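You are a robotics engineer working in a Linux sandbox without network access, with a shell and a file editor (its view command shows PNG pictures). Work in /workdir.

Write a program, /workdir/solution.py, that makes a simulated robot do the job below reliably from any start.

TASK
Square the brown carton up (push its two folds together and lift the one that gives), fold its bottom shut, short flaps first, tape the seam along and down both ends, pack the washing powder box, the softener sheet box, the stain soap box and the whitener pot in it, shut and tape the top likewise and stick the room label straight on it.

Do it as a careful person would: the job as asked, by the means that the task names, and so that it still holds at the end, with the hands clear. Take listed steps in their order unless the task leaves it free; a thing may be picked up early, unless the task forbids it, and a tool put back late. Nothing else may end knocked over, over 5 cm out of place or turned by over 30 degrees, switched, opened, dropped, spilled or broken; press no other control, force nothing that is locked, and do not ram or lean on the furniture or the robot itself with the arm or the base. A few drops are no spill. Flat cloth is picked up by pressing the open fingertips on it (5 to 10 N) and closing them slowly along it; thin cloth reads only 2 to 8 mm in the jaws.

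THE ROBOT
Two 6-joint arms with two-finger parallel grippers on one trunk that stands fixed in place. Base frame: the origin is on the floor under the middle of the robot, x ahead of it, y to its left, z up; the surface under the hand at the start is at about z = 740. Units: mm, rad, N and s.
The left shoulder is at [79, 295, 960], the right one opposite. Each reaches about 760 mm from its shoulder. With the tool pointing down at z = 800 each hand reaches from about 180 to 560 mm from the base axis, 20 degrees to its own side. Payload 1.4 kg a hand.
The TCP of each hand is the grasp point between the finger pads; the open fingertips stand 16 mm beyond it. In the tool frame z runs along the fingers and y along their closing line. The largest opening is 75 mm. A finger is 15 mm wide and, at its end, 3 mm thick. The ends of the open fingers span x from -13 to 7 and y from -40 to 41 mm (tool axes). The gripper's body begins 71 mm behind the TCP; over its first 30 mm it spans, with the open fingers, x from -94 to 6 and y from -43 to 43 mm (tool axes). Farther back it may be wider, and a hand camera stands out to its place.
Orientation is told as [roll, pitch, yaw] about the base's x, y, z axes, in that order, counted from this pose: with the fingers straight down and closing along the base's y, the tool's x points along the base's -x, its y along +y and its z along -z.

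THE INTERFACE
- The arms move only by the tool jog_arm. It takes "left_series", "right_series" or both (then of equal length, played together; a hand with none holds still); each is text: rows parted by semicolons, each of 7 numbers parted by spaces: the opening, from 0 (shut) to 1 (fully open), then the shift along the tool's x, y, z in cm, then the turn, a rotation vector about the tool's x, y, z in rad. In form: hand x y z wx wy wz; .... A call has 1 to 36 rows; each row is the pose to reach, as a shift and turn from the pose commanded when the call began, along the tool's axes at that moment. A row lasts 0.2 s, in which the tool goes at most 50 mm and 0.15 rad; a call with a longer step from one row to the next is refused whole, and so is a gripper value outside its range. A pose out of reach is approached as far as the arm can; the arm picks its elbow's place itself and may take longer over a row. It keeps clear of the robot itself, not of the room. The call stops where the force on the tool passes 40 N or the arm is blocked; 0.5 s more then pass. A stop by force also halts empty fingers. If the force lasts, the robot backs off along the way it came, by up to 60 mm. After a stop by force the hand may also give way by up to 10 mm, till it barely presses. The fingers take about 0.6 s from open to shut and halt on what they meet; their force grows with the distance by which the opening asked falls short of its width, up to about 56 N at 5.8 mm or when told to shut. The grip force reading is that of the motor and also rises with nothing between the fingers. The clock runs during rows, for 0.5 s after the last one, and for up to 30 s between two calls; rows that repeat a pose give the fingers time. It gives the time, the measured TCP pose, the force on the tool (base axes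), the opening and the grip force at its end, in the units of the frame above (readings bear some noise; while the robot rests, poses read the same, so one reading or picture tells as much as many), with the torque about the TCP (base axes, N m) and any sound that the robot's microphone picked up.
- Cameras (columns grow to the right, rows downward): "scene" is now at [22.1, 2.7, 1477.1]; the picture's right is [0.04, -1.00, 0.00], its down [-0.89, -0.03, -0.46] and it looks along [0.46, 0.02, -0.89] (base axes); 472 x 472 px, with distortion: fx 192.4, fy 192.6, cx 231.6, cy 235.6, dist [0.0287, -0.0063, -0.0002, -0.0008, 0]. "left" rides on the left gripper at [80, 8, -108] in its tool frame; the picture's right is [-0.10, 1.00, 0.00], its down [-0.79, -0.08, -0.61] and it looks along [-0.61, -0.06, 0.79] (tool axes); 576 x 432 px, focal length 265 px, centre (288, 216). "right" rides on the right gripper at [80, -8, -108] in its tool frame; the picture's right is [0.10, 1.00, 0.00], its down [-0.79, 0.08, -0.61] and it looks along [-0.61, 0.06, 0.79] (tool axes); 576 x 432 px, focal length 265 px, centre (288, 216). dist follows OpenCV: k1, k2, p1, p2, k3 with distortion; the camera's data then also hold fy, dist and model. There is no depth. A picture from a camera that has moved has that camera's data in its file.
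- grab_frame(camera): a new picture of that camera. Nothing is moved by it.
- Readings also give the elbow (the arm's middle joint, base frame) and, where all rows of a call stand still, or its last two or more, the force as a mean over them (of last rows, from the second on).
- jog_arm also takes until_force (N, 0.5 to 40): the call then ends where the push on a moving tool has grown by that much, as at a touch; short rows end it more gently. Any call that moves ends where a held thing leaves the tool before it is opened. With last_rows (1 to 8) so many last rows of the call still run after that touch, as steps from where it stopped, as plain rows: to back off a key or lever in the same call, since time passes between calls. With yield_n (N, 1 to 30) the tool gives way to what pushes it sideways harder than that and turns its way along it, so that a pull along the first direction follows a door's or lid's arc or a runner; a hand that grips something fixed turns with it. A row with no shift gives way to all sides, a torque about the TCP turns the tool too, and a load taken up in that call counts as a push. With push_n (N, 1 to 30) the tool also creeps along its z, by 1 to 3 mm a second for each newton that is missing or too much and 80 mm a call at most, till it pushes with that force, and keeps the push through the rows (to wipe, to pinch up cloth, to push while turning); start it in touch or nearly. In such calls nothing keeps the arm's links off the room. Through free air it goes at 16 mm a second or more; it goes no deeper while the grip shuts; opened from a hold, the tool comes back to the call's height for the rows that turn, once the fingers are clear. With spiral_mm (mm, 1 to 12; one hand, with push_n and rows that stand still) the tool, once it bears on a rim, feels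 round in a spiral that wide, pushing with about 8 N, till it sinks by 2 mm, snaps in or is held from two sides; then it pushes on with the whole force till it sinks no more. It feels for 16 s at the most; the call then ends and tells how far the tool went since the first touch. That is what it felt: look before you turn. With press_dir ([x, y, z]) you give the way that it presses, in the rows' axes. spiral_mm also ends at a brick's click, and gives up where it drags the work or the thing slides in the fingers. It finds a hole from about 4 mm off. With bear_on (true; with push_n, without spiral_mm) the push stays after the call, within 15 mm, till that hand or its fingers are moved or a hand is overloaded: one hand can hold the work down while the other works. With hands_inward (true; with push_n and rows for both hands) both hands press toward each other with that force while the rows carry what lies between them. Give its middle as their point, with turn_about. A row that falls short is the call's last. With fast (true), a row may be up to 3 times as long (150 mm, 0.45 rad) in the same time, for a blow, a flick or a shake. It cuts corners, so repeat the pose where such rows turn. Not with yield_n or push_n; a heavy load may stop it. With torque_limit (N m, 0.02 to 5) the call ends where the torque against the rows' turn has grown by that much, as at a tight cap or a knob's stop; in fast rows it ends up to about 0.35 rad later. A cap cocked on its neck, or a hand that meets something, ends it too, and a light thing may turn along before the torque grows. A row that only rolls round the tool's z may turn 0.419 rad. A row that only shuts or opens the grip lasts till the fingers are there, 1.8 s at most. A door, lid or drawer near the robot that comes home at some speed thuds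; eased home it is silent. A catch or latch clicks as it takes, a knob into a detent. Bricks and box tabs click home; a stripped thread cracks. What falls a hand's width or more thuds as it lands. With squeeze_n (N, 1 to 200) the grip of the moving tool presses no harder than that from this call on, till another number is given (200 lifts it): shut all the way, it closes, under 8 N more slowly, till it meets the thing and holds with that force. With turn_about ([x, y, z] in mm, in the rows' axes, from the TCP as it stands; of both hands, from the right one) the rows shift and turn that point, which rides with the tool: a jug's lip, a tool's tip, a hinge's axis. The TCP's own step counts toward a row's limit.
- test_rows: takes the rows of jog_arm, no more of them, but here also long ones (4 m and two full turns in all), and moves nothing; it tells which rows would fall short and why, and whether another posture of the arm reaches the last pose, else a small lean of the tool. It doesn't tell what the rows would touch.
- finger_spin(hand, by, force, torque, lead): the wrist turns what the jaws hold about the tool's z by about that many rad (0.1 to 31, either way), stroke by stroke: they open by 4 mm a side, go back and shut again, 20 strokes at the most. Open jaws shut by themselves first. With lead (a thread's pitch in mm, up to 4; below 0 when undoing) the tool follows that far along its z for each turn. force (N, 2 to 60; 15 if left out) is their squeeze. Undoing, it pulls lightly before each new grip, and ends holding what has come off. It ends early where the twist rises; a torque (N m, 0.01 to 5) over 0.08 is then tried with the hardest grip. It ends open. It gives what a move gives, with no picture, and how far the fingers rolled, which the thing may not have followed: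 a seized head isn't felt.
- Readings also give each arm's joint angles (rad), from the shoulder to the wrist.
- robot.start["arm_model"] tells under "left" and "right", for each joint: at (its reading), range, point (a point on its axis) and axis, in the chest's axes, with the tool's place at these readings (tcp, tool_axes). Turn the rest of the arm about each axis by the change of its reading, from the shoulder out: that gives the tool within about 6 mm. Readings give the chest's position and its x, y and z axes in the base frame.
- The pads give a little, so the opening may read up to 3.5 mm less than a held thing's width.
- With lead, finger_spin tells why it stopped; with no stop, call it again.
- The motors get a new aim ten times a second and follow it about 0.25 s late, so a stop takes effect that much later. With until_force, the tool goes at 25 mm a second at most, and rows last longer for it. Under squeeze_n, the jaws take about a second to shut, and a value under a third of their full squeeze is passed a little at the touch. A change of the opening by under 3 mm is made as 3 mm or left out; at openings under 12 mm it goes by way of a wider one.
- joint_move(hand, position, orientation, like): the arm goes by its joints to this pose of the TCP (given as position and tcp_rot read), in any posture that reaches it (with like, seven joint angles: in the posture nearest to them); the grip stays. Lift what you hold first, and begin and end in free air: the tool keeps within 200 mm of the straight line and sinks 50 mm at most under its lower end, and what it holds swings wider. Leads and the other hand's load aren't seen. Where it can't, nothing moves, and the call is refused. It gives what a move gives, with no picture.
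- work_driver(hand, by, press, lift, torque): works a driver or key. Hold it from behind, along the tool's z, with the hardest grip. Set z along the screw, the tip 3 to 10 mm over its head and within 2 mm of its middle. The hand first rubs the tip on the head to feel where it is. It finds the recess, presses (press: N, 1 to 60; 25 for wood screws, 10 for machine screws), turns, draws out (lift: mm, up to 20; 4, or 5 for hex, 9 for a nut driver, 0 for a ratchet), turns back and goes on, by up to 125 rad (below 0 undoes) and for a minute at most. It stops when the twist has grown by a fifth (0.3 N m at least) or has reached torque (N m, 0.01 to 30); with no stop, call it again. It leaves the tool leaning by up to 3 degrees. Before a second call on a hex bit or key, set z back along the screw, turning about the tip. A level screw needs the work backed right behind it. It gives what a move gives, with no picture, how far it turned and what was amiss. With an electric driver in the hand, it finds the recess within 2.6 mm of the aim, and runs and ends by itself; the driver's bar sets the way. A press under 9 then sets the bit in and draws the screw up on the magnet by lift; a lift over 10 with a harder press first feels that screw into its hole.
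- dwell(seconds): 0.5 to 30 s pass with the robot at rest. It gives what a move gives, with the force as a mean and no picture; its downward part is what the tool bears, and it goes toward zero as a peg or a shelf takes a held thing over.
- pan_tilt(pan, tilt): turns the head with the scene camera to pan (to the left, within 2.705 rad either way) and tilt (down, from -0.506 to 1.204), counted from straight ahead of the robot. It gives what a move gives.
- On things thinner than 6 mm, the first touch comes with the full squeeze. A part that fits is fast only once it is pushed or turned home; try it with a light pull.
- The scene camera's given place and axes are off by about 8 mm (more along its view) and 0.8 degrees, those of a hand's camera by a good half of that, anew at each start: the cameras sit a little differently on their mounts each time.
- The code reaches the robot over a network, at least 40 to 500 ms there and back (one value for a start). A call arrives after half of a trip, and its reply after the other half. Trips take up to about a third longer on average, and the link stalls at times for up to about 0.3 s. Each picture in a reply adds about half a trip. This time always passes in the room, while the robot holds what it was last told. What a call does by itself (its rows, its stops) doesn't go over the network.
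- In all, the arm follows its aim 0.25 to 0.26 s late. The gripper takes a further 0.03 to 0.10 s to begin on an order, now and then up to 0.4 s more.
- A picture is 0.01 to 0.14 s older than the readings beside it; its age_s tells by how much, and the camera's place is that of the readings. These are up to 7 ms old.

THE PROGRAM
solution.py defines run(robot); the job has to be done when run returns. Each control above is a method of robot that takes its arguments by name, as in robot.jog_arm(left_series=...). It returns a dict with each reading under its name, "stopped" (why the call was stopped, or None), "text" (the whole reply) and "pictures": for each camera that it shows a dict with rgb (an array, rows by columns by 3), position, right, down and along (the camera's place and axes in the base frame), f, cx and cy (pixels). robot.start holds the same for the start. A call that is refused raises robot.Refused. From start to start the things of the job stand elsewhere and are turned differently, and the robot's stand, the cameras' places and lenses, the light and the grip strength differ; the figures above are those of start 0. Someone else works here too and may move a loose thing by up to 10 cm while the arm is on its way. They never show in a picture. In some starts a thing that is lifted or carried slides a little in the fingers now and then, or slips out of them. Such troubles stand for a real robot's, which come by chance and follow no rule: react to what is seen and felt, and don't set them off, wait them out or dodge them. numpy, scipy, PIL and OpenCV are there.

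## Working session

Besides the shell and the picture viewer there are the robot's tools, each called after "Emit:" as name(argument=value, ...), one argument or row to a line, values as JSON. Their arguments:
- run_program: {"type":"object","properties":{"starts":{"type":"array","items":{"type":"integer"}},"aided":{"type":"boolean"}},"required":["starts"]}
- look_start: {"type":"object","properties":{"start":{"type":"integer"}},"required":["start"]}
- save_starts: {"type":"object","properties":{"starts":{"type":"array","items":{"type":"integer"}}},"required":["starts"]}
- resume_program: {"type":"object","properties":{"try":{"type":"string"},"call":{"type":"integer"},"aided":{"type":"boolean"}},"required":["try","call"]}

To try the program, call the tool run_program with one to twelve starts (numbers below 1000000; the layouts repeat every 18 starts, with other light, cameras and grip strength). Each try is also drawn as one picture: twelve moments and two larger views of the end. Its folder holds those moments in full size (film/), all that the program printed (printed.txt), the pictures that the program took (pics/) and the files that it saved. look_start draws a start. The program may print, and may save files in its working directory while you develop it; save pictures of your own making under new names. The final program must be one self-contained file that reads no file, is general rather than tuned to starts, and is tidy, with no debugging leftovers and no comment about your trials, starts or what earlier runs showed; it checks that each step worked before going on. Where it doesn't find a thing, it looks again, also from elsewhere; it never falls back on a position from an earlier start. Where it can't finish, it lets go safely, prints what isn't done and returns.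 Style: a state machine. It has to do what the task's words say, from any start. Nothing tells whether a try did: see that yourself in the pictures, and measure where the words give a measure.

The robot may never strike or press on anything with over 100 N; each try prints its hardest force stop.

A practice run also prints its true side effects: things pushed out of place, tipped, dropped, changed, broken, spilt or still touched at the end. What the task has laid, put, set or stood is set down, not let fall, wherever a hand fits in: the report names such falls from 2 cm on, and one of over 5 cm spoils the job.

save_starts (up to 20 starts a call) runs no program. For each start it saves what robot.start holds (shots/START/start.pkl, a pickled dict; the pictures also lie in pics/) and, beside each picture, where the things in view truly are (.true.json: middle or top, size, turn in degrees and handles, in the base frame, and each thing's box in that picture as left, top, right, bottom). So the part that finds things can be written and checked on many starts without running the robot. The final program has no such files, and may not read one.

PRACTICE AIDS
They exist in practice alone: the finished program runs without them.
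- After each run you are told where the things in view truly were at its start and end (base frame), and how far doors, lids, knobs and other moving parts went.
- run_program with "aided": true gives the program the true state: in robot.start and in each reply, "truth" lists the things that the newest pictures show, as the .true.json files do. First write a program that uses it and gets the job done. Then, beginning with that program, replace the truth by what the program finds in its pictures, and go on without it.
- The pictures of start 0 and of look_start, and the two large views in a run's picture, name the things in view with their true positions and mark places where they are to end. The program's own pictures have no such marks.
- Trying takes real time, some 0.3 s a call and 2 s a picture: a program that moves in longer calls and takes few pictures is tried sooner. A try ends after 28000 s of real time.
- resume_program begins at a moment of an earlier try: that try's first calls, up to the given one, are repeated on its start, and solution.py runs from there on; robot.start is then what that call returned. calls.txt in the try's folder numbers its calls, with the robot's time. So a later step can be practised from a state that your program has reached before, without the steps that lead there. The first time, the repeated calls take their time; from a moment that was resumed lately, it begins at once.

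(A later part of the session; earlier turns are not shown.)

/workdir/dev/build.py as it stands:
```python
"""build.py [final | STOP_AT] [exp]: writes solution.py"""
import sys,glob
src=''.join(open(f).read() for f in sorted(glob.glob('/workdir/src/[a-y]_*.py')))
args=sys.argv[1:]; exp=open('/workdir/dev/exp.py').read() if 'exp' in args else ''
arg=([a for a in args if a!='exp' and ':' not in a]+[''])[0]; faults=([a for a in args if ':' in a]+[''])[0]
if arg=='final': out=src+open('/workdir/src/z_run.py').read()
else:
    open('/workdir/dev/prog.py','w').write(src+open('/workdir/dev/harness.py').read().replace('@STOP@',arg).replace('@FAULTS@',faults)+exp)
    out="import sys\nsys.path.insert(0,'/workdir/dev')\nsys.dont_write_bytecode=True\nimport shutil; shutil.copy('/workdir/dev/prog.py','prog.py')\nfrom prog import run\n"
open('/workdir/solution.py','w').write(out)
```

View /workdir/tmp/o.png

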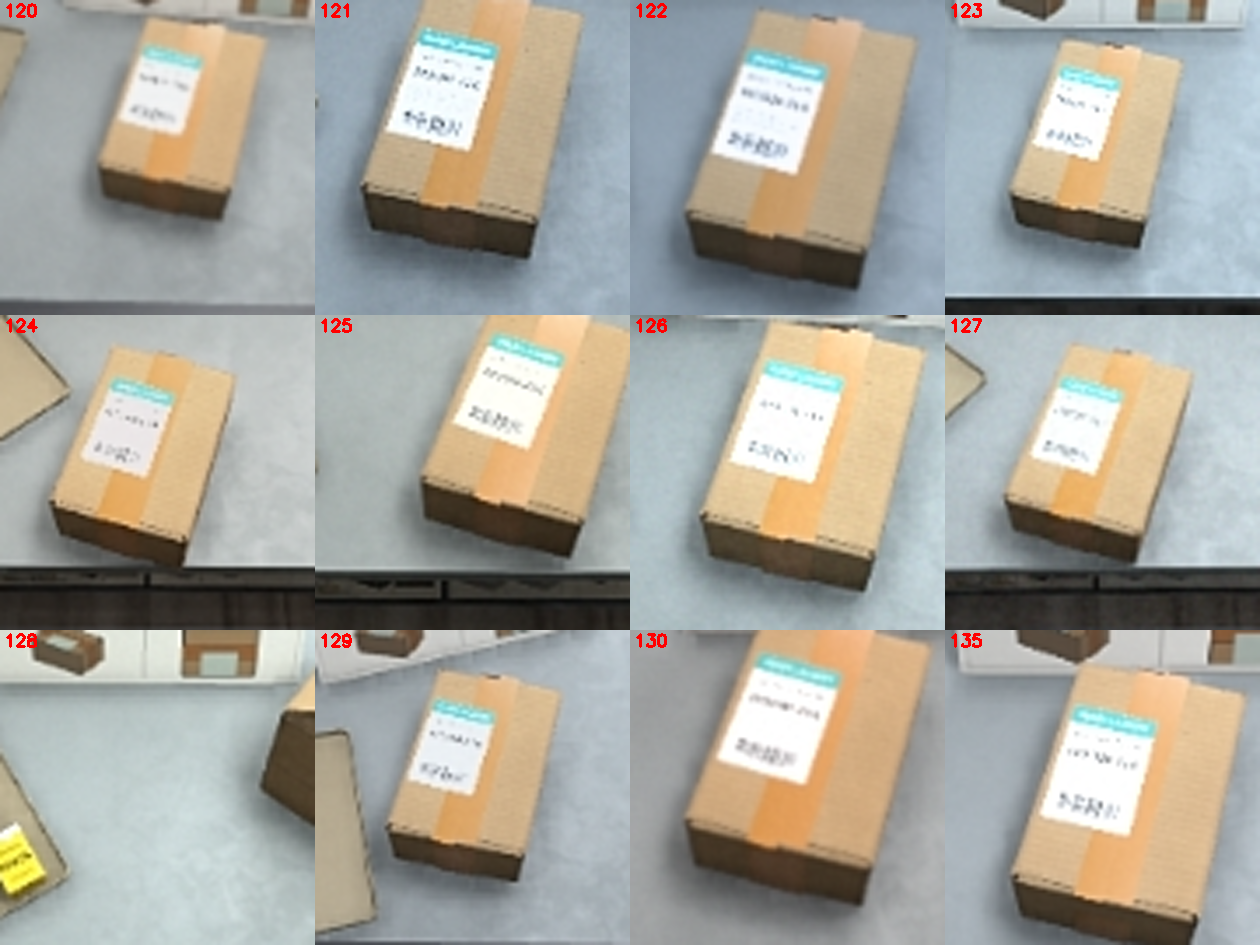

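View /workdir/runs/148_start128/film.png

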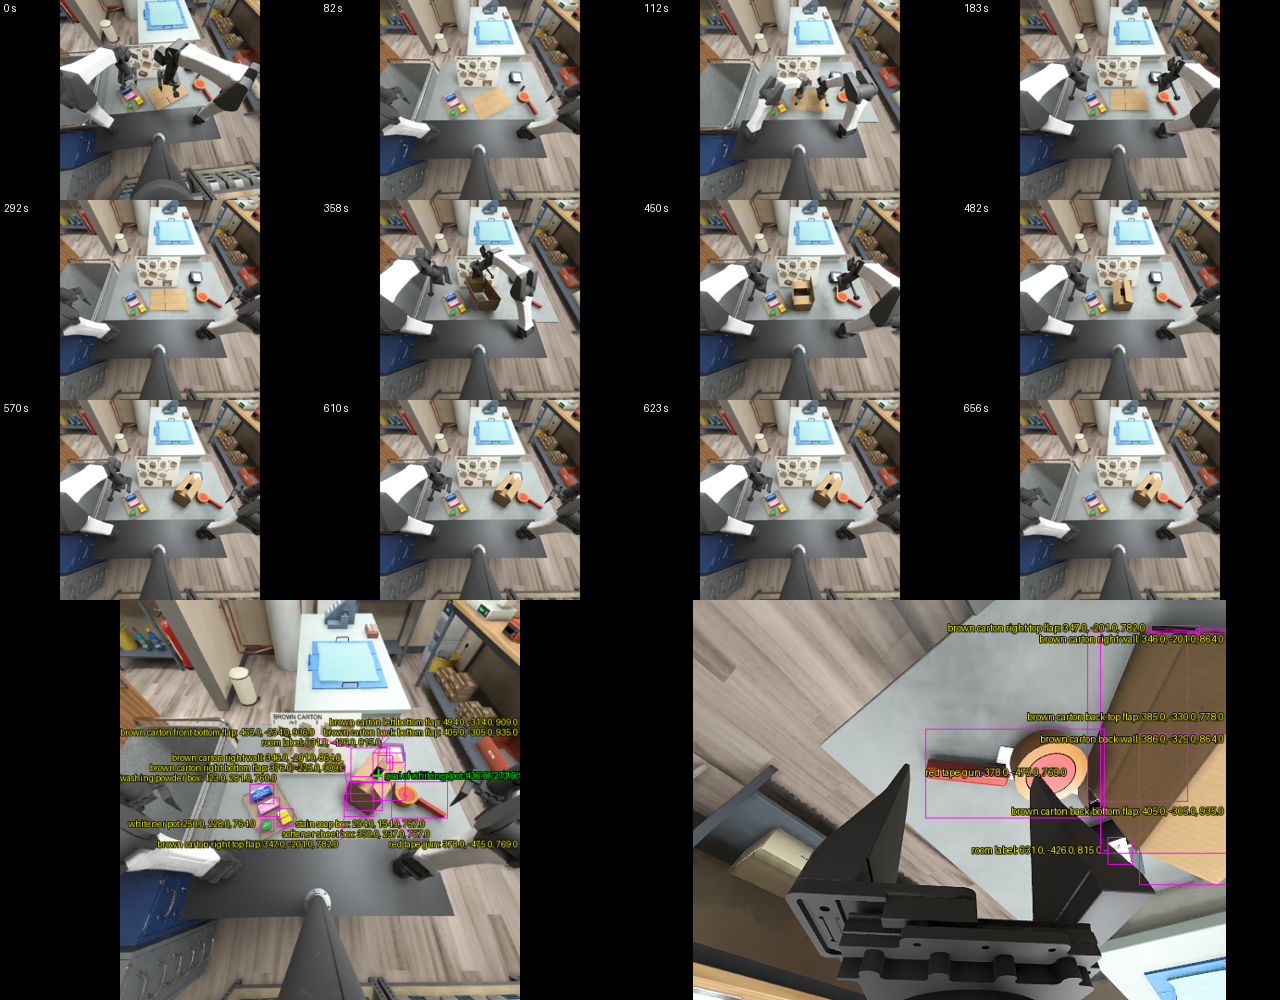

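```bash
cd /workdir && cat src/e_tape.py
```

```text
    # ------------------------------------------------------------ the tape gun

    def see_gun(self, views, guess, spread):
        fit = fit_outlines(lambda x: gun_scene(views, lying_gun(*x)), guess, spread,
                           (5, 3, 3) if views[0].from_above else (30, 20, 12, 8, 5, 3))
        return fit.x if fit.good(0.2, 18) else None

    def spot_gun(self, view):
        """Where the gun lies on its side in a picture: x, y and yaw, or None."""
        guesses = []
        for points in view.patches(ORANGE, GUN_LEVEL + 24, 3000)[:3]:
            hub = (points.min(0) + points.max(0)) / 2
            guesses += [np.r_[(hub - rz(yaw) @ HUB)[:2] + (x, y), yaw]
                        for x, y, yaw in grid((-20, 0, 20), (-20, 0, 20), range(-180, 180, 10))]
        if not guesses:
            return None
        return self.see_gun([view], best_overlap(lambda x: gun_scene([view], lying_gun(*x))[:1], guesses), (15, 15, 8))

    def find_gun(self):
        self.park('right')
        return self.search('tape gun', self.spot_gun, self.right, ((380, -400), (480, -300), (330, -280)))

    def grip_gun(self, place, grip):
        """Close the right hand on the gun's handle; gives where the gun lies."""
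        rig = self.rig
        above = lying_gun(*place).carry(grip).shifted(75 * UP, gap=OPEN)
        rig.travel(self.blocks(), right=above)
        place = self.see_gun([rig.snap('right')], place, (15, 15, 6))
        if place is None:
            raise Trouble('the tape gun is not where it was')
        aim = replace(lying_gun(*place).carry(grip), gap=60)
        rig.move(pace=25, hold=0, right=aim.shifted(25 * UP))
        rig.follow(2, right=[aim])
        rig.move(rows=4, right=replace(self.right.aim, gap=PINCH))
        if not 18 < self.right.width < 27:
            raise Trouble('the right hand missed the handle')
        return place

    def let_go_of_gun(self):
        self.right.carry()
        self.hold = None
        aim = replace(self.right.now(), gap=60)
        self.rig.move(rows=3, hold=0, right=aim)
        self.rig.move(pace=25, right=aim.shifted(100 * UP))

    def drag_gun(self, place, goal):
        """Slide and turn the gun on the table."""
        place = self.grip_gun(place, DRAG_GRIP)
        if self.gun_home is None:
            self.gun_home = place
        grip = lying_gun(*place).inverse().carry(replace(self.right.now(), gap=PINCH))
        way = [lying_gun(*(place + (goal - place) * t)).carry(grip) for t in np.linspace(0, 1, 9)[1:]]
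        self.rig.move(pace=20, hold=0, right=way)
        self.rig.follow(2, right=way[-1:])
        self.let_go_of_gun()

    def see_hold(self, lifted=True):
        """Find how the gun sits in the right hand: how deep while it lies flat, how it has turned when lifted."""
        view, hand = self.rig.snap('right'), self.right.now()
        before = self.hold if lifted else WORK_GRIP.inverse()

        def slid(x):
            turn = from_rotvec(np.radians(x[3:]))
            return before.carry(Aim(HANDLE - turn @ HANDLE + x[:3], turn))

        fit = fit_outlines(lambda x: gun_scene([view], hand.carry(slid(x))), np.zeros(6),
                           (4, 1, 0.7, 1, 2.5, 2) if lifted else (10, 1, 6, 1, 0.4, 2), (45, 30, 20, 12, 8, 5, 3))
        if not fit.good(0.3, 15):
            raise Trouble('the gun sits badly in the hand')
        self.hold = hold = slid(fit.x)
        self.right.carry(hold.p + GUN_POINTS @ hold.R.T, GUN_WEIGHT, hold.at(20 * EX), hold.at(ROLLER))

    def off_feeder(self, place, overhang=0):
        """How far the gun, lying at a place, is from the label's feeder."""
        if self.label is None:
            return 100
        gun = lying_gun(*place)
        return feeder_block(lying_label(*self.label), overhang).distance(gun.p + GUN_POINTS @ gun.R.T).min()

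    def lifting_room(self, place):
        return min(self.off_feeder(place, 30) - 10,
                   self.right.room(lying_gun(*place).carry(WORK_GRIP), self.rig.fixed))

    def rest_for_gun(self, home):
        """A place to which the gun can be slid, turned so that the wrist can roll it round the carton."""
        wish = np.clip(home[:2], (330, -470), (390, np.clip(self.opening_place(0)[1] - 365, -470, -430)))

        def turned(x, y, more):
            return vec(x, y, heading(vec(x - 80, y + 245)) + 85 + more)

        def cost(option):
            place = turned(*option)
            way = min(self.off_feeder(home + (place - home) * t) for t in (0.1, 0.2, 0.35, 0.5, 0.7))
            lacks = vec(min(25, self.off_feeder(home)) - way, 32 - self.lifting_room(place),
                        22 - self.right.room(lying_gun(*place).carry(DRAG_GRIP), self.rig.fixed))
            return norm(place[:2] - wish) + abs(option[2]) + 8 * np.maximum(lacks, 0).sum()

        return turned(*min(grid(range(270, 400, 20), range(-510, -360, 20), (-12, 0, 12)), key=cost))

    def slide_gun_aside(self):
        """Make room for opening the carton."""
        place = self.find_gun()
        if self.gun_home is None:
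            self.gun_rest = self.rest_for_gun(place)
        self.drag_gun(place, self.gun_rest)
        return self.survey

    def take_gun(self):
        """Pick up the gun, after sliding it to where that can be done."""
        rig = self.rig
        place = self.find_gun()
        self.look_at_carton(4)
        if self.lifting_room(place) < 20:
            self.drag_gun(place, self.gun_rest)
            place = self.gun_rest
        self.grip_gun(place, WORK_GRIP)
        self.see_hold(lifted=False)
        rig.move(pace=20, right=self.right.aim.shifted(110 * UP))
        self.check_gun()
        return self.tape_far_end

    def check_gun(self):
        if self.right.width < 15:
            self.right.carry()
            raise Trouble('the gun slipped out of the hand')

    def lay_gun_down(self):
        rig = self.rig
        self.check_gun()
        aim = replace(lying_gun(*self.gun_rest).carry(self.hold.inverse()), gap=PINCH)
        rig.travel(self.blocks(), right=aim.shifted(100 * UP))
        rig.move(pace=20, hold=0, right=aim.shifted(20 * UP))
        rig.move(rows=4, right=replace(aim, load=np.r_[-5 * UP, 0, 0, 0]))
        self.let_go_of_gun()
        return self.after_taping

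    def taping(self):
        return 'taping its top' if self.packed else 'taping its bottom'

    def after_taping(self):
        if self.taping() in self.to_do:
            return self.take_gun
        return self.return_gun if self.packed else self.tip_over

    def return_gun(self):
        """Slide the gun back to its place, or as near to it as the feeder and the robot leave room."""
        def cost(by):
            place = self.gun_home + by
            lacks = vec(24 - self.off_feeder(place),
                        22 - self.right.room(lying_gun(*place).carry(DRAG_GRIP), self.rig.fixed))
            return norm(by) + 4 * np.maximum(lacks, 0).sum()

        self.drag_gun(self.find_gun(), self.gun_home + min(grid(range(-18, 19, 6), (-8, 0, 8), (-8, 0, 8)), key=cost))
        return self.straighten_carton

    # ------------------------------------------------------------ taping

    def roller_at(self, place, push=np.zeros(3), tilt=None):
        """The gun with its roller's axis at a place given from the middle of the seam."""
        carton, (x, _, z) = self.carton, place
        if tilt is None:
            tilt = np.interp(x, (-124, -100, 50, 110, 124), (36, 39, 70, 76, 82)) + max(0, -z) / 10 * (x > 0)
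        R, push = carton.R @ ry(tilt) @ rx(90), carton.R @ push
        lever = R @ (ROLLER - HANDLE)
        self.give = np.cross(np.cross(lever, push), lever) / 1000 / GRIP_STIFFNESS
        return put(carton.at(*(place + LID * UP + self.roller_shift)) + self.give, R @ self.hold.R.T, PINCH, push,
                   self.hold.at(ROLLER))

    def roller_now(self):
        place = self.right.now().at(self.hold.at(ROLLER)) - self.give
        return (place - self.carton.centre) @ self.carton.R - LID * UP - self.roller_shift

    def steer(self, place, push=np.zeros(3), tilt=None, rows=2):
        """One step with the gun, while the left hand takes up its push along the seam."""
        beside, rips = dict(left=self.brace(-0.8 * push[0])) if self.brace else {}, self.rig.heard['rip']
        self.rig.track(rows, True, beside, right=self.roller_at(place, push, tilt))
        self.check_gun()
        now = self.roller_now()
        if self.rig.heard['rip'] > rips:
            self.laid = now
        return now

    def hover(self, *places):
        """Take the roller through the air."""
        for place in places:
            now = self.steer(vec(*place))
        for _ in range(2):
            if norm(now - places[-1]) > 5:
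                now = self.steer(vec(*places[-1]))

    def press_on(self, place, inward):
        self.steer(place, 2.5 * inward)
        self.laid = self.steer(place, TAPE_PRESS * inward, rows=3)
        return self.laid

    def ease(self, back):
        """Take the load off the roller where it is."""
        self.right.extra = np.zeros(3)
        return self.steer(self.roller_now() + 3 * back, rows=5)

    def roll(self, end, inward):
        """Roll tape on up to the end.

        The tape is heard as it goes down; where it is not, the roller is off the seam. Where it tears, a new piece
        is begun, which does not matter at the very start.
        """
        way, sidesteps = np.cross(EY, inward), [10, -20, 30, -40]
        left = (end - self.roller_now()) @ way
        for _ in range(40):
            left = max(0, left - (22 if left > 45 else 11))
            stuck = self.laid
            now = self.steer(end - left * way, TAPE_PRESS * inward + 1.2 * way)
            torn = self.rig.heard.pop('snap', 0) and min(now[2], stuck[2]) > -45
            if (now - end) @ inward > 25:
                return now
            if torn or (now - self.laid) @ way > 29:
                if not sidesteps:
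                    raise Trouble('the tape does not stick')
                left = (end - stuck) @ way
                self.ease(-way)
                self.roller_shift[1] += sidesteps.pop(0) * (not torn)
                self.hover(end - left * way - 7 * inward)
                self.press_on(end - left * way, inward)
            elif (now - end) @ way > -4:
                return now
        raise Trouble('the roller does not get on')

    def sight_past_gun(self):
        view, gun = self.rig.snap('scene'), self.right.now().carry(self.hold)
        view.hide([gun.p + GUN_POINTS @ gun.R.T], 3)
        carton, fit = self.see_carton([view], self.carton, (8, 2, 1, 0.01))
        if fit.good(0.4):
            self.carton = carton

    def astride(self, z, gap=38, down=0, ahead=0):
        """The left fingers on both long flaps at the near end. Low down, the camera has to clear the robot."""
        carton = self.carton
        x, turn, dip = (-68, 35, 58) if self.packed else (-78, 0, 52)
        return put(carton.at(x, 0, LID + z), pointing(carton.yaw - turn, dip), min(OPEN, gap / cos(turn)),
                   carton.R @ vec(ahead, 0, -down))

    def behind(self, z, down=0, ahead=0):
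        """The left fingers on the seam at the far end."""
        carton = self.carton
        return put(carton.at(70, 0, LID + z), pointing(carton.yaw - 75, 50), CLOSED, carton.R @ vec(ahead, 0, -down))

    def tape_far_end(self):
        """Hold the long flaps shut and roll tape up the far end."""
        rig, self.roller_shift, self.brace = self.rig, np.zeros(3), None
        rig.travel(self.blocks(), right=self.roller_at(vec(70, 0, 75)))
        self.see_hold()
        rig.travel(self.blocks(), left=self.astride(80, 72))
        stations = (55, 72), (42, 72), (28, 66, 4), (15, 48, 9), (0, 38, 15)
        rig.follow(1, pressing=True, left=[self.astride(*station) for station in stations])
        if self.left.now().p[2] > self.astride(5).p[2]:
            raise Trouble('the long flaps do not shut')
        self.carton = replace(self.carton, upper=(90, 90, 90, 90))
        rig.move(hold=0, right=[self.roller_at(vec(END + 24, 0, 30), tilt=74), self.roller_at(vec(END + 24, 0, -20))])
        depth = 48 if self.packed else 54
        self.hover((END + 18, 0, 4 - depth), (END + 10, 0, 4 - depth))
        rig.heard.clear()
        self.brace = lambda ahead: self.astride(0, 38, 15, ahead)
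        self.press_on(vec(END, 0, -depth), -EX)
        self.roller_shift[0] += np.clip(self.roll(vec(END, 0, -13), -EX)[0] - END, -15, 15)
        self.ease(-UP)
        self.brace = None
        return self.tape_seam

    def tape_seam(self):
        """Roll the tape along the seam, while the left hand changes over to behind the gun."""
        rig = self.rig
        self.hover((END + 5, 0, 2), (END, 0, 18), (100, 0, 19))
        self.roller_shift[2] += np.clip(self.press_on(vec(100, 0, 12), -UP)[2] - 12, -15, 15)
        self.roll(vec(78 if self.packed else 50, 0, 12), -UP)
        rig.move(rows=3, left=[self.astride(0), self.astride(35)])
        rig.move(left=self.astride(45).shifted(190 * EY))
        self.stand_back('left')
        self.roller_shift[2] += self.roll(vec(-66, 0, 12), -UP)[2] - 12
        self.sight_past_gun()
        rig.travel(self.blocks(), left=self.behind(50))
        rig.follow(1, left=[self.behind(15), self.behind(0, 15)], pressing=True)
        now = self.roll(vec(-98, 0, 12), -UP)
        self.roller_shift[2] += np.clip(now[2] - 12, -6, 6)
        return self.tape_near_end

    def tape_near_end(self):
        """Roll the tape down the near end, and tip the gun forward to cut it."""
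        rig = self.rig
        if self.ease(EX)[2] > 0:
            self.hover((-END + 8, 0, 18), (-END - 8, 0, 8), (-END - 9, 0, -28))
        else:
            self.hover((-END - 9, 0, -28))
        self.brace = lambda ahead: self.behind(0, 15, ahead)
        self.press_on(vec(-END, 0, -30), EX)
        self.roll(vec(-END, 0, -38), EX)
        low = -50 if self.packed else -54
        for z, tilt in ((-46, 36), (low, 36), *((low, tilt) for tilt in range(39, 75, 5))):
            self.steer(vec(-END, 0, z), TAPE_PRESS * EX, tilt)
            if rig.heard['snap']:
                break
        self.right.extra = np.zeros(3)
        self.steer(vec(-END - 3, 0, -50), tilt=tilt, rows=4)
        self.brace = None
        rig.move(hold=0, right=[self.roller_at(vec(-END - 18, 0, -40), tilt=60),
                                self.roller_at(vec(-END - 18, 0, 45), tilt=65)])
        rig.move(left=[self.behind(0), self.behind(60)])
        self.stand_back('left')
        if not rig.heard['snap']:
            raise Trouble('the tape was not cut')
        self.finish(self.taping())
        return self.lay_gun_down
```

```bash
cd /workdir && awk 'NR>=225 && NR<=275' runs/148_start128/calls.txt | cut -c1-170; ls runs/148_start128/pics | grep png | tail -30 | tr '\n' ' '
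```

```text
225 455.7 s jog_arm
226 456.8 s jog_arm
227 457.9 s jog_arm
228 458.9 s jog_arm
229 459.9 s jog_arm
230 460.9 s jog_arm
231 461.9 s jog_arm
232 462.9 s jog_arm
233 463.9 s jog_arm
234 465.1 s jog_arm
235 466.1 s jog_arm
236 469.6 s dwell
237 471.5 s jog_arm
238 476.7 s jog_arm
239 476.8 s grab_frame
240 481.2 s jog_arm
241 481.3 s grab_frame
242 481.8 s grab_frame
243 485.8 s jog_arm
244 485.9 s grab_frame
245 487.2 s jog_arm
246 488.2 s jog_arm
247 489.2 s jog_arm
248 490.2 s jog_arm
249 492.2 s jog_arm
250 492.3 s grab_frame
251 494.8 s jog_arm
252 503.3 s jog_arm
253 510.3 s jog_arm
254 510.4 s grab_frame
255 518.7 s jog_arm
256 520.7 s jog_arm
257 521.7 s jog_arm
258 522.8 s jog_arm
259 523.8 s jog_arm
260 524.8 s jog_arm
261 525.8 s jog_arm
262 526.8 s jog_arm
263 528.4 s jog_arm
264 530.2 s jog_arm
265 537.6 s jog_arm
266 545.4 s jog_arm
267 546.2 s jog_arm
268 547.7 s jog_arm
269 549.3 s jog_arm
270 550.5 s jog_arm
271 552.1 s jog_arm
272 556.0 s jog_arm
273 556.1 s grab_frame
274 556.4 s grab_frame
275 559.0 s jog_arm
147_scene.png 148_scene.png 150_scene.png 152_right.png 163_scene.png 164_scene.png 190_scene.png 198_scene.png 208_scene.png 258_scene.png 274_scene.png 276_scene.png 277_scene.png 279_right.png 285_right.png 290_right.png 310_scene.png 311_scene.png 316_scene.png 317_scene.png 322_scene.png 323_scene.png 328_scene.png 329_scene.png 334_scene.png 335_scene.png 340_scene.png 341_scene.png 346_scene.png 347_scene.png 
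```

```bash
cd /workdir && python - <<'E'
import cv2,numpy as np
d='runs/148_start128/pics/'
a=[cv2.resize(cv2.imread(d+n+'_scene.png')[150:330,140:380],(576,432),interpolation=cv2.INTER_CUBIC) for n in ('277','310')]
b=[cv2.imread(d+n+'_right.png') for n in ('285','290')]
cv2.imwrite('tmp/o.png',np.vstack([np.hstack(a),np.hstack(b)]))
E
cat src/c_rig.py
```

```text
# ---------------------------------------------------------------- the robot

ROW_SHIFT, ROW_TURN, ROWS_PER_CALL = 48.0, 0.145, 36
HEAD_TILT = 1.1
ARM_MARGIN = 35
# Ways round things: so high over the start, so high over the goal, and there so far aside and back.
DETOURS = ((0, 0, 0, 0), (70, 0, 0, 0), (0, 70, 0, 0), (70, 70, 0, 0), (60, 60, 110, 0), (140, 140, 0, 0),
           (110, 0, 0, 90), (0, 110, 0, 90), (120, 120, 200, 0), (0, 120, 200, 0), (120, 0, 200, 0))


class Rig:
    """Moves both arms in true coordinates and takes pictures with the true camera poses."""

    def __init__(self, robot):
        self.robot = robot
        self.left, self.right = Arm('left', 1, robot.start), Arm('right', -1, robot.start)
        self.arms = {'left': self.left, 'right': self.right}
        self.scene_error = np.zeros(6)
        self.whites = {}
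        self.fixed = [PLATFORM, MAST]
        self.heard = Counter()
        self.unsure = set()
        self.settings = {}

    def call(self, control, **arguments):
        try:
            reply = getattr(self.robot, control)(**arguments)
        except self.robot.Refused as refusal:
            raise Trouble(f'{control} was refused: {refusal}')
        if 'left_position' in reply:
            for arm in self.arms.values():
                arm.read(reply)
        for line in reply['text'].split('\n'):
            if line.startswith('heard'):
                self.heard.update(line.replace(',', ' ').split()[1:])
        return reply

    def wait(self, seconds):
        self.call('dwell', seconds=seconds)

    def move(self, pace=40, rows=1, hold=1, gliding=False, **aims):
        """Go straight from aim to aim, by at most pace mm a row and in at least so many rows for each.

        The jaws go to their new opening at once or, gliding, along with the hand.
        """
        aims = {name: way if isinstance(way, list) else [way] for name, way in aims.items()}
        last = {name: self.arms[name].aim for name in aims}
        for name in aims:
            self.arms[name].extra = np.zeros(3)
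        steps = []
        for targets in zip(*aims.values()):
            targets = {name: replace(aim, gap=last[name].gap) if aim.gap is None else aim
                       for name, aim in zip(aims, targets)}
            count = max([rows] + [int(np.ceil(max(norm(aim.p - last[name].p) / pace,
                                                  norm(to_rotvec(last[name].R.T @ aim.R)) / 0.12)))
                                  for name, aim in targets.items()])
            steps += [{name: last[name].towards(aim, (k + 1) / count, gliding) for name, aim in targets.items()}
                      for k in range(count)]
            last = targets
        self.play(steps + steps[-1:] * hold)

    def play(self, steps):
        """Send steps, each a dict of aims, as rows."""
        for step in steps:
            for name, aim in step.items():
                if joints_for(self.arms[name].side, aim.p, aim.R)[1] < -0.12:
                    raise Trouble(f'the {name} hand cannot reach {np.round(aim.p)}')
        for _ in range(8):
            steps = self.send(steps)
            if not steps:
                return
        raise Trouble('the arms keep stopping')

    def send(self, steps):
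        """Play steps and give back those that are left after a harmless stop."""
        arms = [self.arms[name] for name in steps[0]]
        rows, last = [], [Aim(*arm.sent) for arm in arms]
        for index, step in enumerate(steps):
            poses = [Aim(*arm.command(step[arm.name]), step[arm.name].gap) for arm in arms]
            count = int(max(max(norm(b.p - a.p) / ROW_SHIFT, norm(to_rotvec(a.R.T @ b.R)) / ROW_TURN)
                            for a, b in zip(last, poses))) + 1
            rows += [(index, [a.towards(b, (k + 1) / count) for a, b in zip(last, poses)]) for k in range(count)]
            last = poses
        for first in range(0, len(rows), ROWS_PER_CALL):
            part = rows[first:first + ROWS_PER_CALL]
            series = {}
            for i, arm in enumerate(arms):
                p, R = arm.sent
                series[arm.name + '_series'] = '; '.join(
                    ' '.join(f'{value:.5f}' for value in (min(1, poses[i].gap / OPEN), *((poses[i].p - p) @ R / 10),
                                                          *to_rotvec(R.T @ poses[i].R))) for _, poses in part)
            reply = self.call('jog_arm', **series, **self.settings)
            self.settings = {}
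            for arm, pose in zip(arms, part[-1][1]):
                arm.sent, arm.aim = (pose.p, pose.R), steps[part[-1][0]][arm.name]
            if 'out of reach' in reply['text']:
                self.unsure.update(arm.name for arm in arms)
            if reply['stopped']:
                for arm in arms:
                    arm.start_afresh(arm.aim.gap)
                    self.unsure.add(arm.name)
                if 'left the tool' not in reply['text']:
                    raise Trouble(f'the arm was stopped: {reply["stopped"]}')
                row = int(reply['text'].split('stopped in row ')[1].split()[0].strip(':;,'))
                return steps[part[min(row, len(part)) - 1][0]:]
        return []

    def grip(self, arm, force=200):
        """Shut a hand where it is, with no more than that force from now on."""
        self.settings = dict(squeeze_n=force)
        self.move(rows=6, **{arm.name: replace(arm.aim, gap=PINCH)})

    def track(self, rows=2, pressing=False, beside=(), **aims):
        """Go to aims, making up for the distance by which each hand has lagged; gives the worst lag.

        A hand that is pressing lags along its force for a good reason. Aims beside them are sent as they are.
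        """
        extras = {name: self.arms[name].extra for name in aims}
        self.move(rows=rows, hold=0, gliding=True, **dict(beside),
                  **{name: aim.shifted(extras[name]) for name, aim in aims.items()})
        worst = 0
        for name, aim in aims.items():
            arm, force = self.arms[name], aim.load[:3]
            lag = aim.at(arm.work_point) - arm.now().at(arm.work_point)
            if pressing and force.any():
                lag -= unit(force) * (lag @ unit(force))
            arm.extra = np.clip(extras[name] + 0.6 * lag, -30, 30)
            worst = max(worst, norm(lag))
        return worst

    def follow(self, repeats=0, rows=2, pressing=False, patience=0, holder=None, **aims):
        """Track aims one after another. Where the hands lag, the last one is repeated, and with patience any.

        A holder is the hand that keeps the work in place. It gives under the push, and the aims go along with it.
        """
        stations, beside, drift = list(zip(*aims.values())), {}, np.zeros(3)
        held = holder.staying() if holder else None
        for targets in stations:
            last = targets is stations[-1] and repeats
            for _ in range(1 + (repeats if last else patience)):
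                if holder:
                    force = held.load[:3] - 0.6 * targets[0].load[:3] * (1, 1, 0)
                    beside = {holder.name: put(held.at(TIP), held.R, held.gap, force)}
                shifted = {name: aim.shifted(drift) for name, aim in zip(aims, targets)}
                lag = self.track(rows, pressing, beside, **shifted)
                if holder:
                    drift = (holder.now().at(TIP) - held.at(TIP)) * (1, 1, 0)
                if max(lag, 0.8 * norm(drift)) > 32:
                    raise Trouble('something is in the way of a hand')
                if lag < (3 if last else 8):
                    break
        return drift

    def resync(self, arm):
        """Make sure which pose the robot takes as commanded. Near to its own body, that has to wait."""
        arm.start_afresh(arm.aim.gap)
        with suppress(Trouble):
            self.call('joint_move', hand=arm.name, position=arm.told[0].tolist(), orientation=arm.told[1].tolist(),
                      like=np.insert(arm.q, 2, 0).tolist())
            self.unsure.discard(arm.name)

    def route(self, arm, stations, count):
        """Aims along straight lines in joint angles."""
        angles = np.array([joints_for(arm.side, aim.p, aim.R)[0] for aim in stations])
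        way = np.r_[0, np.cumsum(np.abs(np.diff(angles, axis=0) * (2.5, 2.5, 2, 1, 1, 1)).max(1) + 1e-6)]
        count = count or max(2, int(way[-1] / 0.11) + 1)
        return [Aim(*chain(arm.side, vec(*(np.interp(s, way, column) for column in angles.T)))[2:], stations[-1].gap)
                for s in np.linspace(0, way[-1], count + 1)[1:]]

    def plan(self, goals, blocks):
        """Routes that keep clear of the blocks and of the other arm, and by how much they fall short of that."""
        blocks = self.fixed + blocks
        weights = [2] + [0.65 if block is PLATFORM else 1 for block in blocks]
        starts = {name: arm.aim.slack() for name, arm in self.arms.items()}

        def rooms(step):
            poses = {**starts, **step}
            apart = ball_gap(*(self.arms[name].balls(poses[name]) for name in poses)) - ARM_MARGIN
            return np.hstack([apart] + [self.arms[name].clearances(step[name], blocks) * weights for name in step])

        needed = np.minimum(25, np.minimum(rooms({name: starts[name] for name in goals}), rooms(goals)) - 4)
        best = None
        for rise, fall, aside, back in DETOURS:
            stations = {}
            for name, goal in goals.items():
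                out = vec(-back, self.arms[name].side * aside, 0)
                stations[name] = [starts[name], starts[name].shifted(UP * rise + out * (rise > 0)),
                                  goal.shifted(UP * fall + out * (fall > 0)), goal]
            count = max(len(self.route(self.arms[name], way, 0)) for name, way in stations.items())
            routes = {name: self.route(self.arms[name], way, count) for name, way in stations.items()}
            spare = min((rooms(dict(zip(routes, step))) - needed).min() for step in zip(*routes.values()))
            if best is None or spare > best[0]:
                best = spare, routes
            if spare >= 0:
                break
        return best

    def travel(self, blocks, **goals):
        """Bring hands through free air to their goals."""
        for name in self.unsure & set(goals):
            self.resync(self.arms[name])
        spare, routes = self.plan(goals, blocks)
        if spare < -12 and len(goals) > 1:
            for name in sorted(goals, key=lambda n: -self.plan({n: goals[n]}, blocks)[0]):
                self.travel(blocks, **{name: goals[name]})
        elif spare < -20:
            raise Trouble(f'no free way for the {list(goals)[0]} hand')
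        else:
            self.move(pace=45, **routes)

    def snap(self, camera):
        """A picture as the robot gives it, with the robot's own parts marked."""
        view = View(self.call('grab_frame', camera=camera)['pictures'][camera])
        if camera == 'scene':
            view.mounted = view.position, view.axes
            seen = view.nudged(self.scene_error)
        else:
            arm = self.arms[camera]
            _, _, p, R = chain(arm.side, arm.q)
            view.angles = arm.q - PLAY * arm.way
            view.mounted = (view.position - p) @ R, R.T @ view.axes
            seen = self.hand_view(arm, view, arm.offset, arm.mount)
        solids = [grid(np.linspace(-100, 150, 6), np.linspace(-425, 425, 30), (860, 890))]
        for arm in self.arms.values():
            now = arm.now()
            solids += arm.hand_parts(now)[:4 if arm.name == camera else 5]
            for link in arm.link_balls(now).reshape(3, 7, 4)[:0 if arm.name == camera else 3]:
                solids.append((link[:, None, :3] + link[:, None, 3:] * grid(*[(-0.8, 0.8)] * 3)).reshape(-1, 3))
        seen.hide(solids, 2 if camera == 'scene' else 6)
        seen.white = self.whites.get(camera, seen.white)
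        return seen

    @staticmethod
    def hand_view(arm, view, offset, mount):
        _, _, p, R = chain(arm.side, view.angles + offset)
        return view.posed(p + R @ view.mounted[0], R @ view.mounted[1]).nudged(mount)

    @staticmethod
    def looking(arm, target, R, distance, angle=17):
        """The aim that shows a target to the hand's camera, clear of the fingers."""
        return put(target, R, OPEN, point=arm.camera() + distance * vec(-sin(angle), 0, cos(angle)))

    def parked(self, name):
        side = self.arms[name].side
        return Aim(vec(230, 480 * side, 1000), tool(0, 0, 40 * side))
```

View /workdir/tmp/o.png

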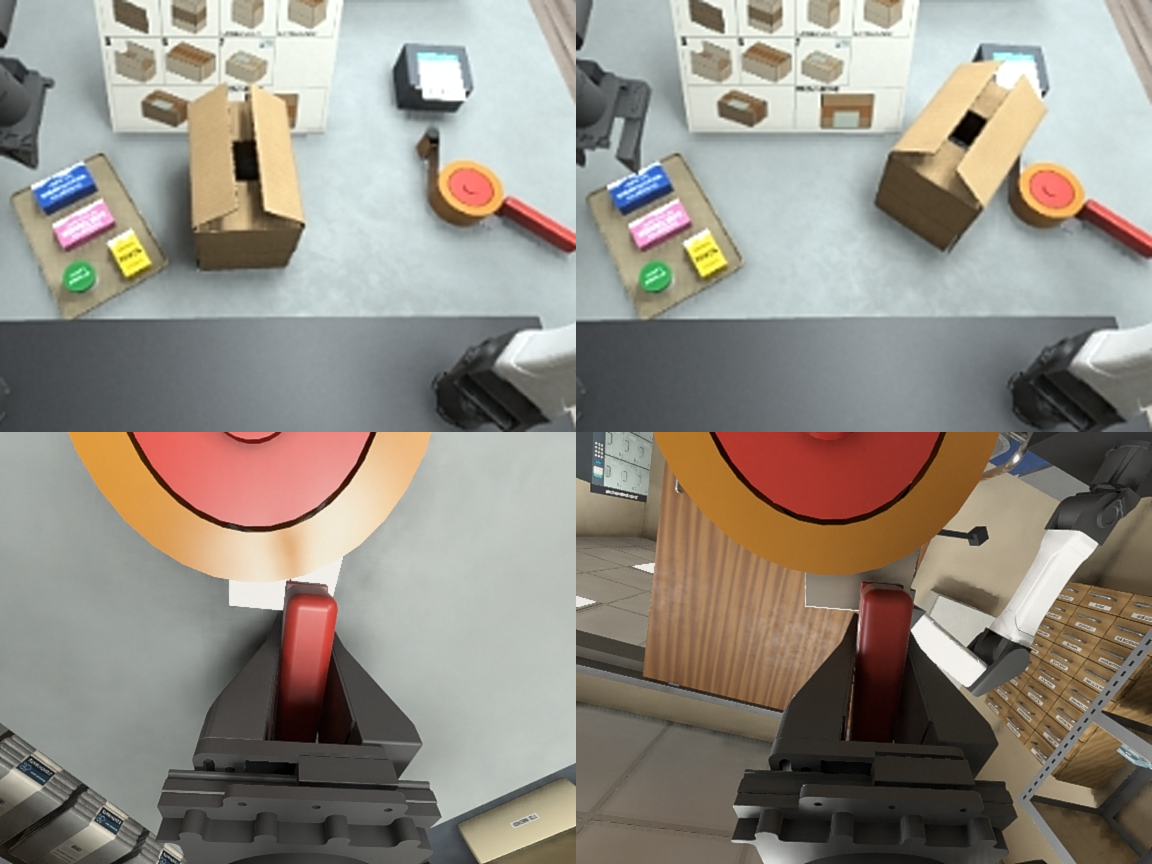

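```bash
cd /workdir && sed -n 365,610p src/d_job.py; sed -n 1,60p src/h_label.py; python dev/build.py tip_over
```

```text
    def see_carton(self, views, prior, spread=(25, 25, 10, 0.01), around=((0, 0, 0, 0),), flaps=()):
        """The carton that fits the pictures best.

        It may differ from the prior in x, y, yaw and corner, and in the angles of the upper flaps that are named.
        """
        def shape(x):
            upper = vec(*prior.upper)
            upper[list(flaps)] += x[4:]
            return replace(prior, centre=prior.centre + vec(x[0], x[1], 0), R=rz(x[2]) @ prior.R,
                           corner=prior.corner + x[3], upper=tuple(upper))

        def scene(x):
            faces, roof = shape(x).faces(), shape(x).roof()
            return [(view, faces, BROWN) for view in views] + [(view, roof, CARD_FACE) for view in views if roof]

        start = best_overlap(lambda x: scene(x)[:len(views)], np.pad(around, ((0, 0), (0, len(flaps)))))
        fit = fit_outlines(scene, start, (*spread, *[15] * len(flaps)), (16, 10, 7, 5, 3, 3)[2 - len(views):])
        return shape(fit.x), fit

    def flap_pinch(self, carton, gap, back=0.0, tilt=0.0):
        """The right hand's slanting hold on the upper far flap."""
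        up = vec(sin(tilt), 0, cos(tilt))
        R = carton.R @ frame(EY * sin(55) - up * cos(55), -EY * cos(55) - up * sin(55))
        place = carton.flap_point(FAR, -47 * sin(0.7 * tilt), 47 * cos(0.7 * tilt), self.pinched_at)
        return put(place + carton.R @ up * back, R, gap, point=vec(0, 0, 10))

    def take_upper_flap(self, tube):
        """Pinch the flap that points at the robot from the top of the carton, which stands on an end."""
        rig, self.pinched_at = self.rig, 20
        rig.travel([LOW_THINGS] + tube.panels(), right=self.flap_pinch(tube, 60, 75, 22))
        rig.move(pace=15, right=self.flap_pinch(tube, 60, 0, 22))
        self.pinch_flap(self.right)

    def pinch_far_flap(self):
        """Pinch the upper far flap of the standing carton."""
        rig, carton = self.rig, self.carton
        rig.travel([LOW_THINGS] + carton.panels(), right=self.flap_pinch(carton, 60, 85, 8))
        rig.move(pace=20, hold=0, right=self.flap_pinch(carton, 60, 30, 8))
        rig.follow(1, right=[self.flap_pinch(carton, 60, 0, 8)])
        self.pinch_flap(self.right)

    def pinch_flap(self, arm):
        self.rig.move(rows=5, **{arm.name: replace(arm.aim, gap=PINCH)})
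        self.check_pinch(arm)

    @staticmethod
    def check_pinch(arm):
        if arm.width < 1.6:
            raise Trouble(f'the flap is not in the {arm.name} hand')

    def swing_up(self, tube, hanging):
        """Turn the carton by a quarter turn, so that the flap in the right hand points up."""
        way = []
        for t in np.linspace(0, 1, 13)[1:]:
            centre = tube.centre + (hanging.centre - tube.centre) * t + UP * 40 * sin(180 * t) ** 0.6
            R = rz(tube.yaw * (1 - t) + hanging.yaw * t) @ ry(90 * t - 90)
            way.append(self.flap_pinch(Carton(centre, R, tube.corner + (hanging.corner - tube.corner) * t), PINCH, 0,
                                       22 - 14 * ramp(t, 0, 0.35)))
        self.rig.move(right=way)
        self.carton = hanging

    def let_go_of_flap(self):
        hold = replace(self.right.now(), gap=30)
        self.rig.move(rows=3, right=hold)
        self.rig.move(hold=0, right=hold.shifted(-75 * hold.R[:, 2]))

    def take_tube(self):
        """Take the tube by a short bottom flap, while the left hand keeps it open."""
        self.carton, _ = self.see_carton([self.rig.snap('scene')], self.carton, (8, 12, 4, 5),
                                         grid([0], range(-40, 41, 10), [0], range(-10, 16, 5)))
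        self.take_upper_flap(self.carton)
        return self.stand_up

    def hanging_tube(self):
        return Carton(vec(self.spot[0] - 20, self.spot[1], STANDING + 35), LEVEL, 60)

    def stand_up(self):
        """Turn the tube so that its bottom is up."""
        top = self.left.aim.slack()
        self.rig.move(rows=3, hold=0, left=[top.shifted(by) for by in (8 * UP, vec(0, 25, 40), vec(0, 200, 40))])
        self.swing_up(self.carton, self.hanging_tube())
        return self.square_up

    def hang_tube(self):
        """Bring the tube back to where it is bent. If it has slipped from the right hand, it is taken again."""
        if self.right.aim.gap != PINCH or self.right.width < 1.6:
            self.draw_back(self.right)
            self.park('right')
            self.carton, self.pinched_at = Carton(self.spot + UP * (STANDING - TABLE), LEVEL, self.carton.corner), 20
            self.look_at_carton(20)
            self.pinch_far_flap()
        self.carton = self.hanging_tube()
        self.rig.move(pace=20, right=self.flap_pinch(self.carton, PINCH, 0, 8))
        return self.square_up

    def square_up(self):
        """Bend the hanging tube far past square with a finger inside, so that it springs back to square."""
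        rig, tube = self.rig, self.carton
        self.check_pinch(self.right)
        seen, _ = self.see_carton([rig.snap('scene')], tube, (10, 20, 4, 15),
                                  grid([0], range(-60, 61, 15), [0], (-12, 0, 12, 24)))
        self.pinched_at += (tube.flap_point(FAR, 0, 0) - seen.flap_point(FAR, 0, 0))[1]

        def bent(corner):
            return replace(tube, corner=corner)

        def inside(corner, inward, up=22):
            return put(bent(corner).flap_point(LEFT, inward, up, -60), pointing(-70, 52, 60), CLOSED)

        rig.move(pace=20, right=self.flap_pinch(tube, PINCH, 0, 8))
        rig.travel(self.blocks(), left=inside(60, 55, 115))
        rig.move(rows=3, hold=0, left=inside(60, 55))
        corners = (60, 75, 90, 105, 120, 135, 145, 153)
        rig.move(pace=20, left=[inside(c, 9) for c in corners],
                 right=[self.flap_pinch(bent(c), PINCH, 0, 8) for c in corners])
        rig.wait(3)
        corners = (140, 120, 100, 88)
        rig.move(pace=25, left=[inside(c, 9 + 40 * ramp(c, 120, 88)) for c in corners],
                 right=[self.flap_pinch(bent(c), PINCH, 0, 8) for c in corners])
        rig.move(left=[inside(88, 49, 115), inside(88, -130, 115)], hold=0)
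        self.carton = Carton(self.spot + UP * (STANDING - TABLE), LEVEL)
        rig.move(pace=20, right=[self.flap_pinch(self.carton, PINCH, 0, 8).shifted(vec(-6, 0, 14)),
                                 self.flap_pinch(self.carton, PINCH, 0, 0)])
        self.carton, _ = self.see_carton([rig.snap('scene')], self.carton, (15, 25, 5, 15),
                                         grid([0], (-15, 0, 15), [0], (-15, 0, 15)))
        if abs(self.carton.corner - 90) > 12:
            raise Trouble('the carton is not square')
        self.finish('squaring the carton up')
        return self.fold_short_flaps

    # ------------------------------------------------------------ folding flaps

    def over_flap(self, index, inward, up, gap, lean, tilt=6, force=0):
        """One finger at a point over a short flap, the other one towards the outside of the wall."""
        carton, side = self.carton, 1 if index == NEAR else -1
        R = carton.R @ ry(-lean) @ rx(-side * tilt) @ tool(0, 0, -90 * side)
        return put(carton.flap_point(index, inward, up, (42 - 0.7 * max(0, tilt - 6)) * side), R, gap,
                   force * carton.flap_push(index, inward, up), finger(gap))

    def crease(self, index):
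        """The end of the fold of a short flap: the jaws squeeze it towards its wall, so that it stays level."""
        return [self.over_flap(index, inward, up, gap, CREASE_LEAN[index], 6, force) for inward, up, gap, force in
                ((50, -3, OPEN, 4), (48, -18, OPEN, 5), (43, -33, OPEN, 5), (35, -36, 55, 3), (27, -36, 40, 1),
                 (18, -36, 25, 0))]

    def work_against(self, holder, way, **manner):
        """Lead one hand along a way on the carton while the other one holds it."""
        name = 'left' if holder is self.right else 'right'
        drift = self.rig.follow(holder=holder, **manner, **{name: way})
        self.carton = replace(self.carton, centre=self.carton.centre + drift)

    def fold_near_flap(self, stations):
        """Fold the near flap while the right hand holds the carton. Held level, it keeps the tube from shearing."""
        rig = self.rig
        way = [self.over_flap(NEAR, inward, up, gap, lean, 6, force) for inward, up, gap, lean, force in stations]
        rig.travel([LOW_THINGS] + self.carton.panels(), left=way.pop(0))
        self.work_against(self.right, way, repeats=1)
        rig.move(rows=5, left=self.left.staying(), right=self.right.staying())

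    def fold_far_flap(self):
        """Fold and crease the far flap while the left hand holds the carton. It is only stiff the first time."""
        rig, carton, stiff = self.rig, self.carton, self.pinched_at is not None
        if stiff:
            ahead = carton.R[:, 0]
            drift = (self.right.now().at(10 * UP) - carton.flap_point(FAR, -2, 47)) @ ahead
            self.carton = replace(carton, centre=carton.centre + ahead * drift)
        way = [self.over_flap(FAR, inward, up, gap, 15, tilt, force if stiff else force / 2)
               for inward, up, gap, tilt, force in FAR_FOLD]
        self.let_go_of_flap()
        rig.move(right=[self.right.aim.shifted(18 * UP)] + way[:2])
        self.work_against(self.left, way[2:], pressing=stiff, patience=int(not stiff))
        self.work_against(self.left, self.crease(FAR), patience=1, repeats=1)

    def leave_short_flaps(self, near_rest):
        ends, depth = dict(left=NEAR, right=FAR), dict(left=-33 if near_rest == 90 else -9, right=-33)
        self.rig.wait(3)
        self.rig.move(rows=4, **{name: self.over_flap(index, 43, depth[name], OPEN, CREASE_LEAN[index])
                                 for name, index in ends.items()})
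        self.rig.move(pace=25, hold=0, **{
            name: [self.over_flap(index, inward, up, gap, CREASE_LEAN[index] + lean, tilt)
                   for inward, up, gap, lean, tilt in OFF_FLAP] for name, index in ends.items()})
        self.carton = replace(self.carton, upper=(near_rest, 90, 0, 0))
        self.stand_back()
        view = self.look_at_carton(8)
        for index in ends.values():
            spots = [self.carton.flap_point(index, *spot) for spot in grid((20, 30, 40), [3], (-40, 0, 40))]
            if view.light(np.array(spots)) < 0.7:
                raise Trouble('a short flap is not down')

    def fold_short_flaps(self):
        self.fold_near_flap(FOLD_FROM_UPRIGHT)
        self.fold_far_flap()
        self.work_against(self.right, self.crease(NEAR)[1:], patience=1, repeats=1)
        self.leave_short_flaps(90)
        return self.fold_long_flaps

    def hold_long_flap(self):
        """Pinch the right long flap and slide the carton back to its place, to fold the short flaps anew."""
        rig, self.pinched_at = self.rig, None
        roll, pitch, along = (10, -15, 60) if self.packed else (4, -20, 78)

        def over(up, gap=OPEN):
            place = self.carton.flap_point(RIGHT, -up * sin(roll), up, along)
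            return put(place, self.carton.R @ tool(roll, pitch), gap)

        self.carton = replace(self.carton, upper=(30, 30, 0, 0))
        self.look_at_carton(8)
        rig.travel([LOW_THINGS] + self.carton.panels(), right=over(105))
        rig.follow(1, right=[over(70), over(45)])
        self.pinch_flap(self.right)
        x, y, yaw = (420, -20, -15) if self.packed else (390, self.spot[1], 0)
        self.carton = replace(self.carton, centre=vec(x, y, self.carton.centre[2]), R=rz(yaw))
        rig.move(pace=15, hold=0, right=over(47, PINCH))
        rig.follow(1, right=[over(45, PINCH)])
        self.carton, _ = self.see_carton([rig.snap('scene')], self.carton, (15, 8, 6, 0.01 if self.packed else 8),
                                         grid((-24, -12, 0, 12), [0], [0], [0]))
        return self.fold_short_top_flaps if self.packed else self.fold_short_flaps

    def on_long_flap(self, name, stations):
        """A fingertip at points over the long flap on that hand's side."""
        carton, index, along = self.carton, LEFT if name == 'left' else RIGHT, -35 if self.packed else 0
        return [put(carton.flap_point(index, inward, up, along),
                    pointing(carton.yaw / 2 - 75 * self.rig.arms[name].side, 18 + 12 * ramp(inward, 0, 50)), CLOSED,
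                    force * carton.flap_push(index, inward, up)) for inward, up, force in stations]

    def fold_long_flaps(self):
        """Push both long flaps shut at once with a fingertip each, so that the light carton stays where it is."""
        ways = {name: self.on_long_flap(name, LONG_FOLD) for name in self.rig.arms}
        self.rig.travel(self.blocks(), **{name: way.pop(0) for name, way in ways.items()})
        self.rig.follow(1, patience=1, **ways)
        return self.leave_long_flaps()

    def leave_long_flaps(self):
        rig = self.rig
        if max(arm.now().at(TIP)[2] for arm in rig.arms.values()) > self.carton.centre[2] + LID + 7:
            raise Trouble('a long flap does not go down')
        rig.wait(3)
        rig.move(hold=0, **{name: self.on_long_flap(name, ((40, 42, 0), (-20, 90, 0))) for name in rig.arms})
        self.carton = replace(self.carton, upper=(90, 90, 52, 52))
        self.stand_back()
        self.look_at_carton(4)
        self.finish('shutting its top' if self.packed else 'folding its bottom shut')
        return self.take_gun

    # ------------------------------------------------------------ the label

    @staticmethod
    def see_label(view):
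        """The label on its feeder in a picture from above: x, y and yaw, or None."""
        places = grid(range(350, 820, 7), range(-640, -100, 7), [LABEL_LEVEL])
        likeness = {yaw: label_likeness(view, places, yaw) for yaw in range(-42, 43, 7)}
        yaw = max(likeness, key=lambda turn: likeness[turn].max())
        guess = np.r_[places[likeness[yaw].argmax(), :2], yaw]
        fit = fit_outlines(lambda x: label_scene([view], lying_label(*x)), guess, (6, 6, 5),
                           (8, 5, 3, 3, 3)[2 * view.from_above:])
        return fit.x if likeness[yaw].max() > 0.12 and fit.good(0.5, 6) else None

    @staticmethod
    def label_grip(label, x, z, gap=PINCH, dip=25):
        """The right fingertips at a place in the label's frame, one over the other and pointing along it."""
        return put(label.at(vec(x, 0, z)), label.R @ pointing(0, dip, -90), gap)

    def straighten_carton(self):
        """Push the carton's near end to the right, until the right hand can reach along its top."""
        for pushes in itertools.count():
            self.park()
            self.look_at_carton()
            carton = self.carton
            depth = min(40, max(carton.at(-200, 0, 0)[1] - 30, -4.8 * (carton.yaw + 14)) / 1.8)
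            if depth < 18 or pushes == 3:
                return self.take_label
            way = [put(carton.at(-75, SHORT / 2 + out, up), pointing(carton.yaw / 2 - 80, 40), CLOSED)
                   for out, up in ((30, 80), (25, 10), (-depth, 10))]
            self.rig.travel(self.blocks(), left=way[0])
            self.rig.move(pace=15, left=way[1:] + way[1::-1])
            self.carton = replace(carton, centre=carton.at(0, -depth / 2, 0), R=rz(depth / 3) @ carton.R)

    def take_label(self):
        """Pinch the end of the label that overhangs the feeder, and lift the label off."""
        rig = self.rig
        place = self.search('label', self.see_label, self.right, ((520, -380), (600, -300)))
        rig.travel(self.blocks(), right=self.label_grip(lying_label(*place), -75, 75, 50))
        view = rig.snap('right')
        fit = fit_outlines(lambda x: label_scene([view], lying_label(*x)), np.r_[place, 0], (12, 12, 3, 8),
                           (25, 16, 10, 6, 4, 3))
        if not fit.good(0.5, 15):
            raise Trouble('the label is not where it was')
        label = lying_label(*fit.x)
        rig.move(pace=20, hold=0, right=self.label_grip(label, -80, 10, 50))
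        rig.follow(1, right=[self.label_grip(label, x, 0, 50) for x in (-70, -56, -44)])
        rig.move(rows=6, hold=0, gliding=True, right=self.label_grip(label, -44, 2, 14).shifted(self.right.extra))
        hanging = grid([0], (-38, 38), [0]), grid([80], (-38, 38), [-70])
        self.right.carry(np.vstack(hanging) @ pointing(0, 25, -90) + TIP)
        rig.grip(self.right)
        rig.move(pace=12, right=[self.label_grip(label, -40, 30), self.label_grip(label, -50, 85)])
        if rig.snap('right').light(label.p + grid((20, 35), (-30, -20), [0]) @ label.R.T) > 0.9:
            self.right.carry()
            raise Trouble('the label is still on the feeder')
        rig.travel(self.blocks(), right=self.right.aim.shifted(vec(460 - self.right.aim.p[0], 0, 40)))
        return self.stick_label

    def label_spot(self):
        """Where the label belongs: along the seam, on the left half of the top."""
```

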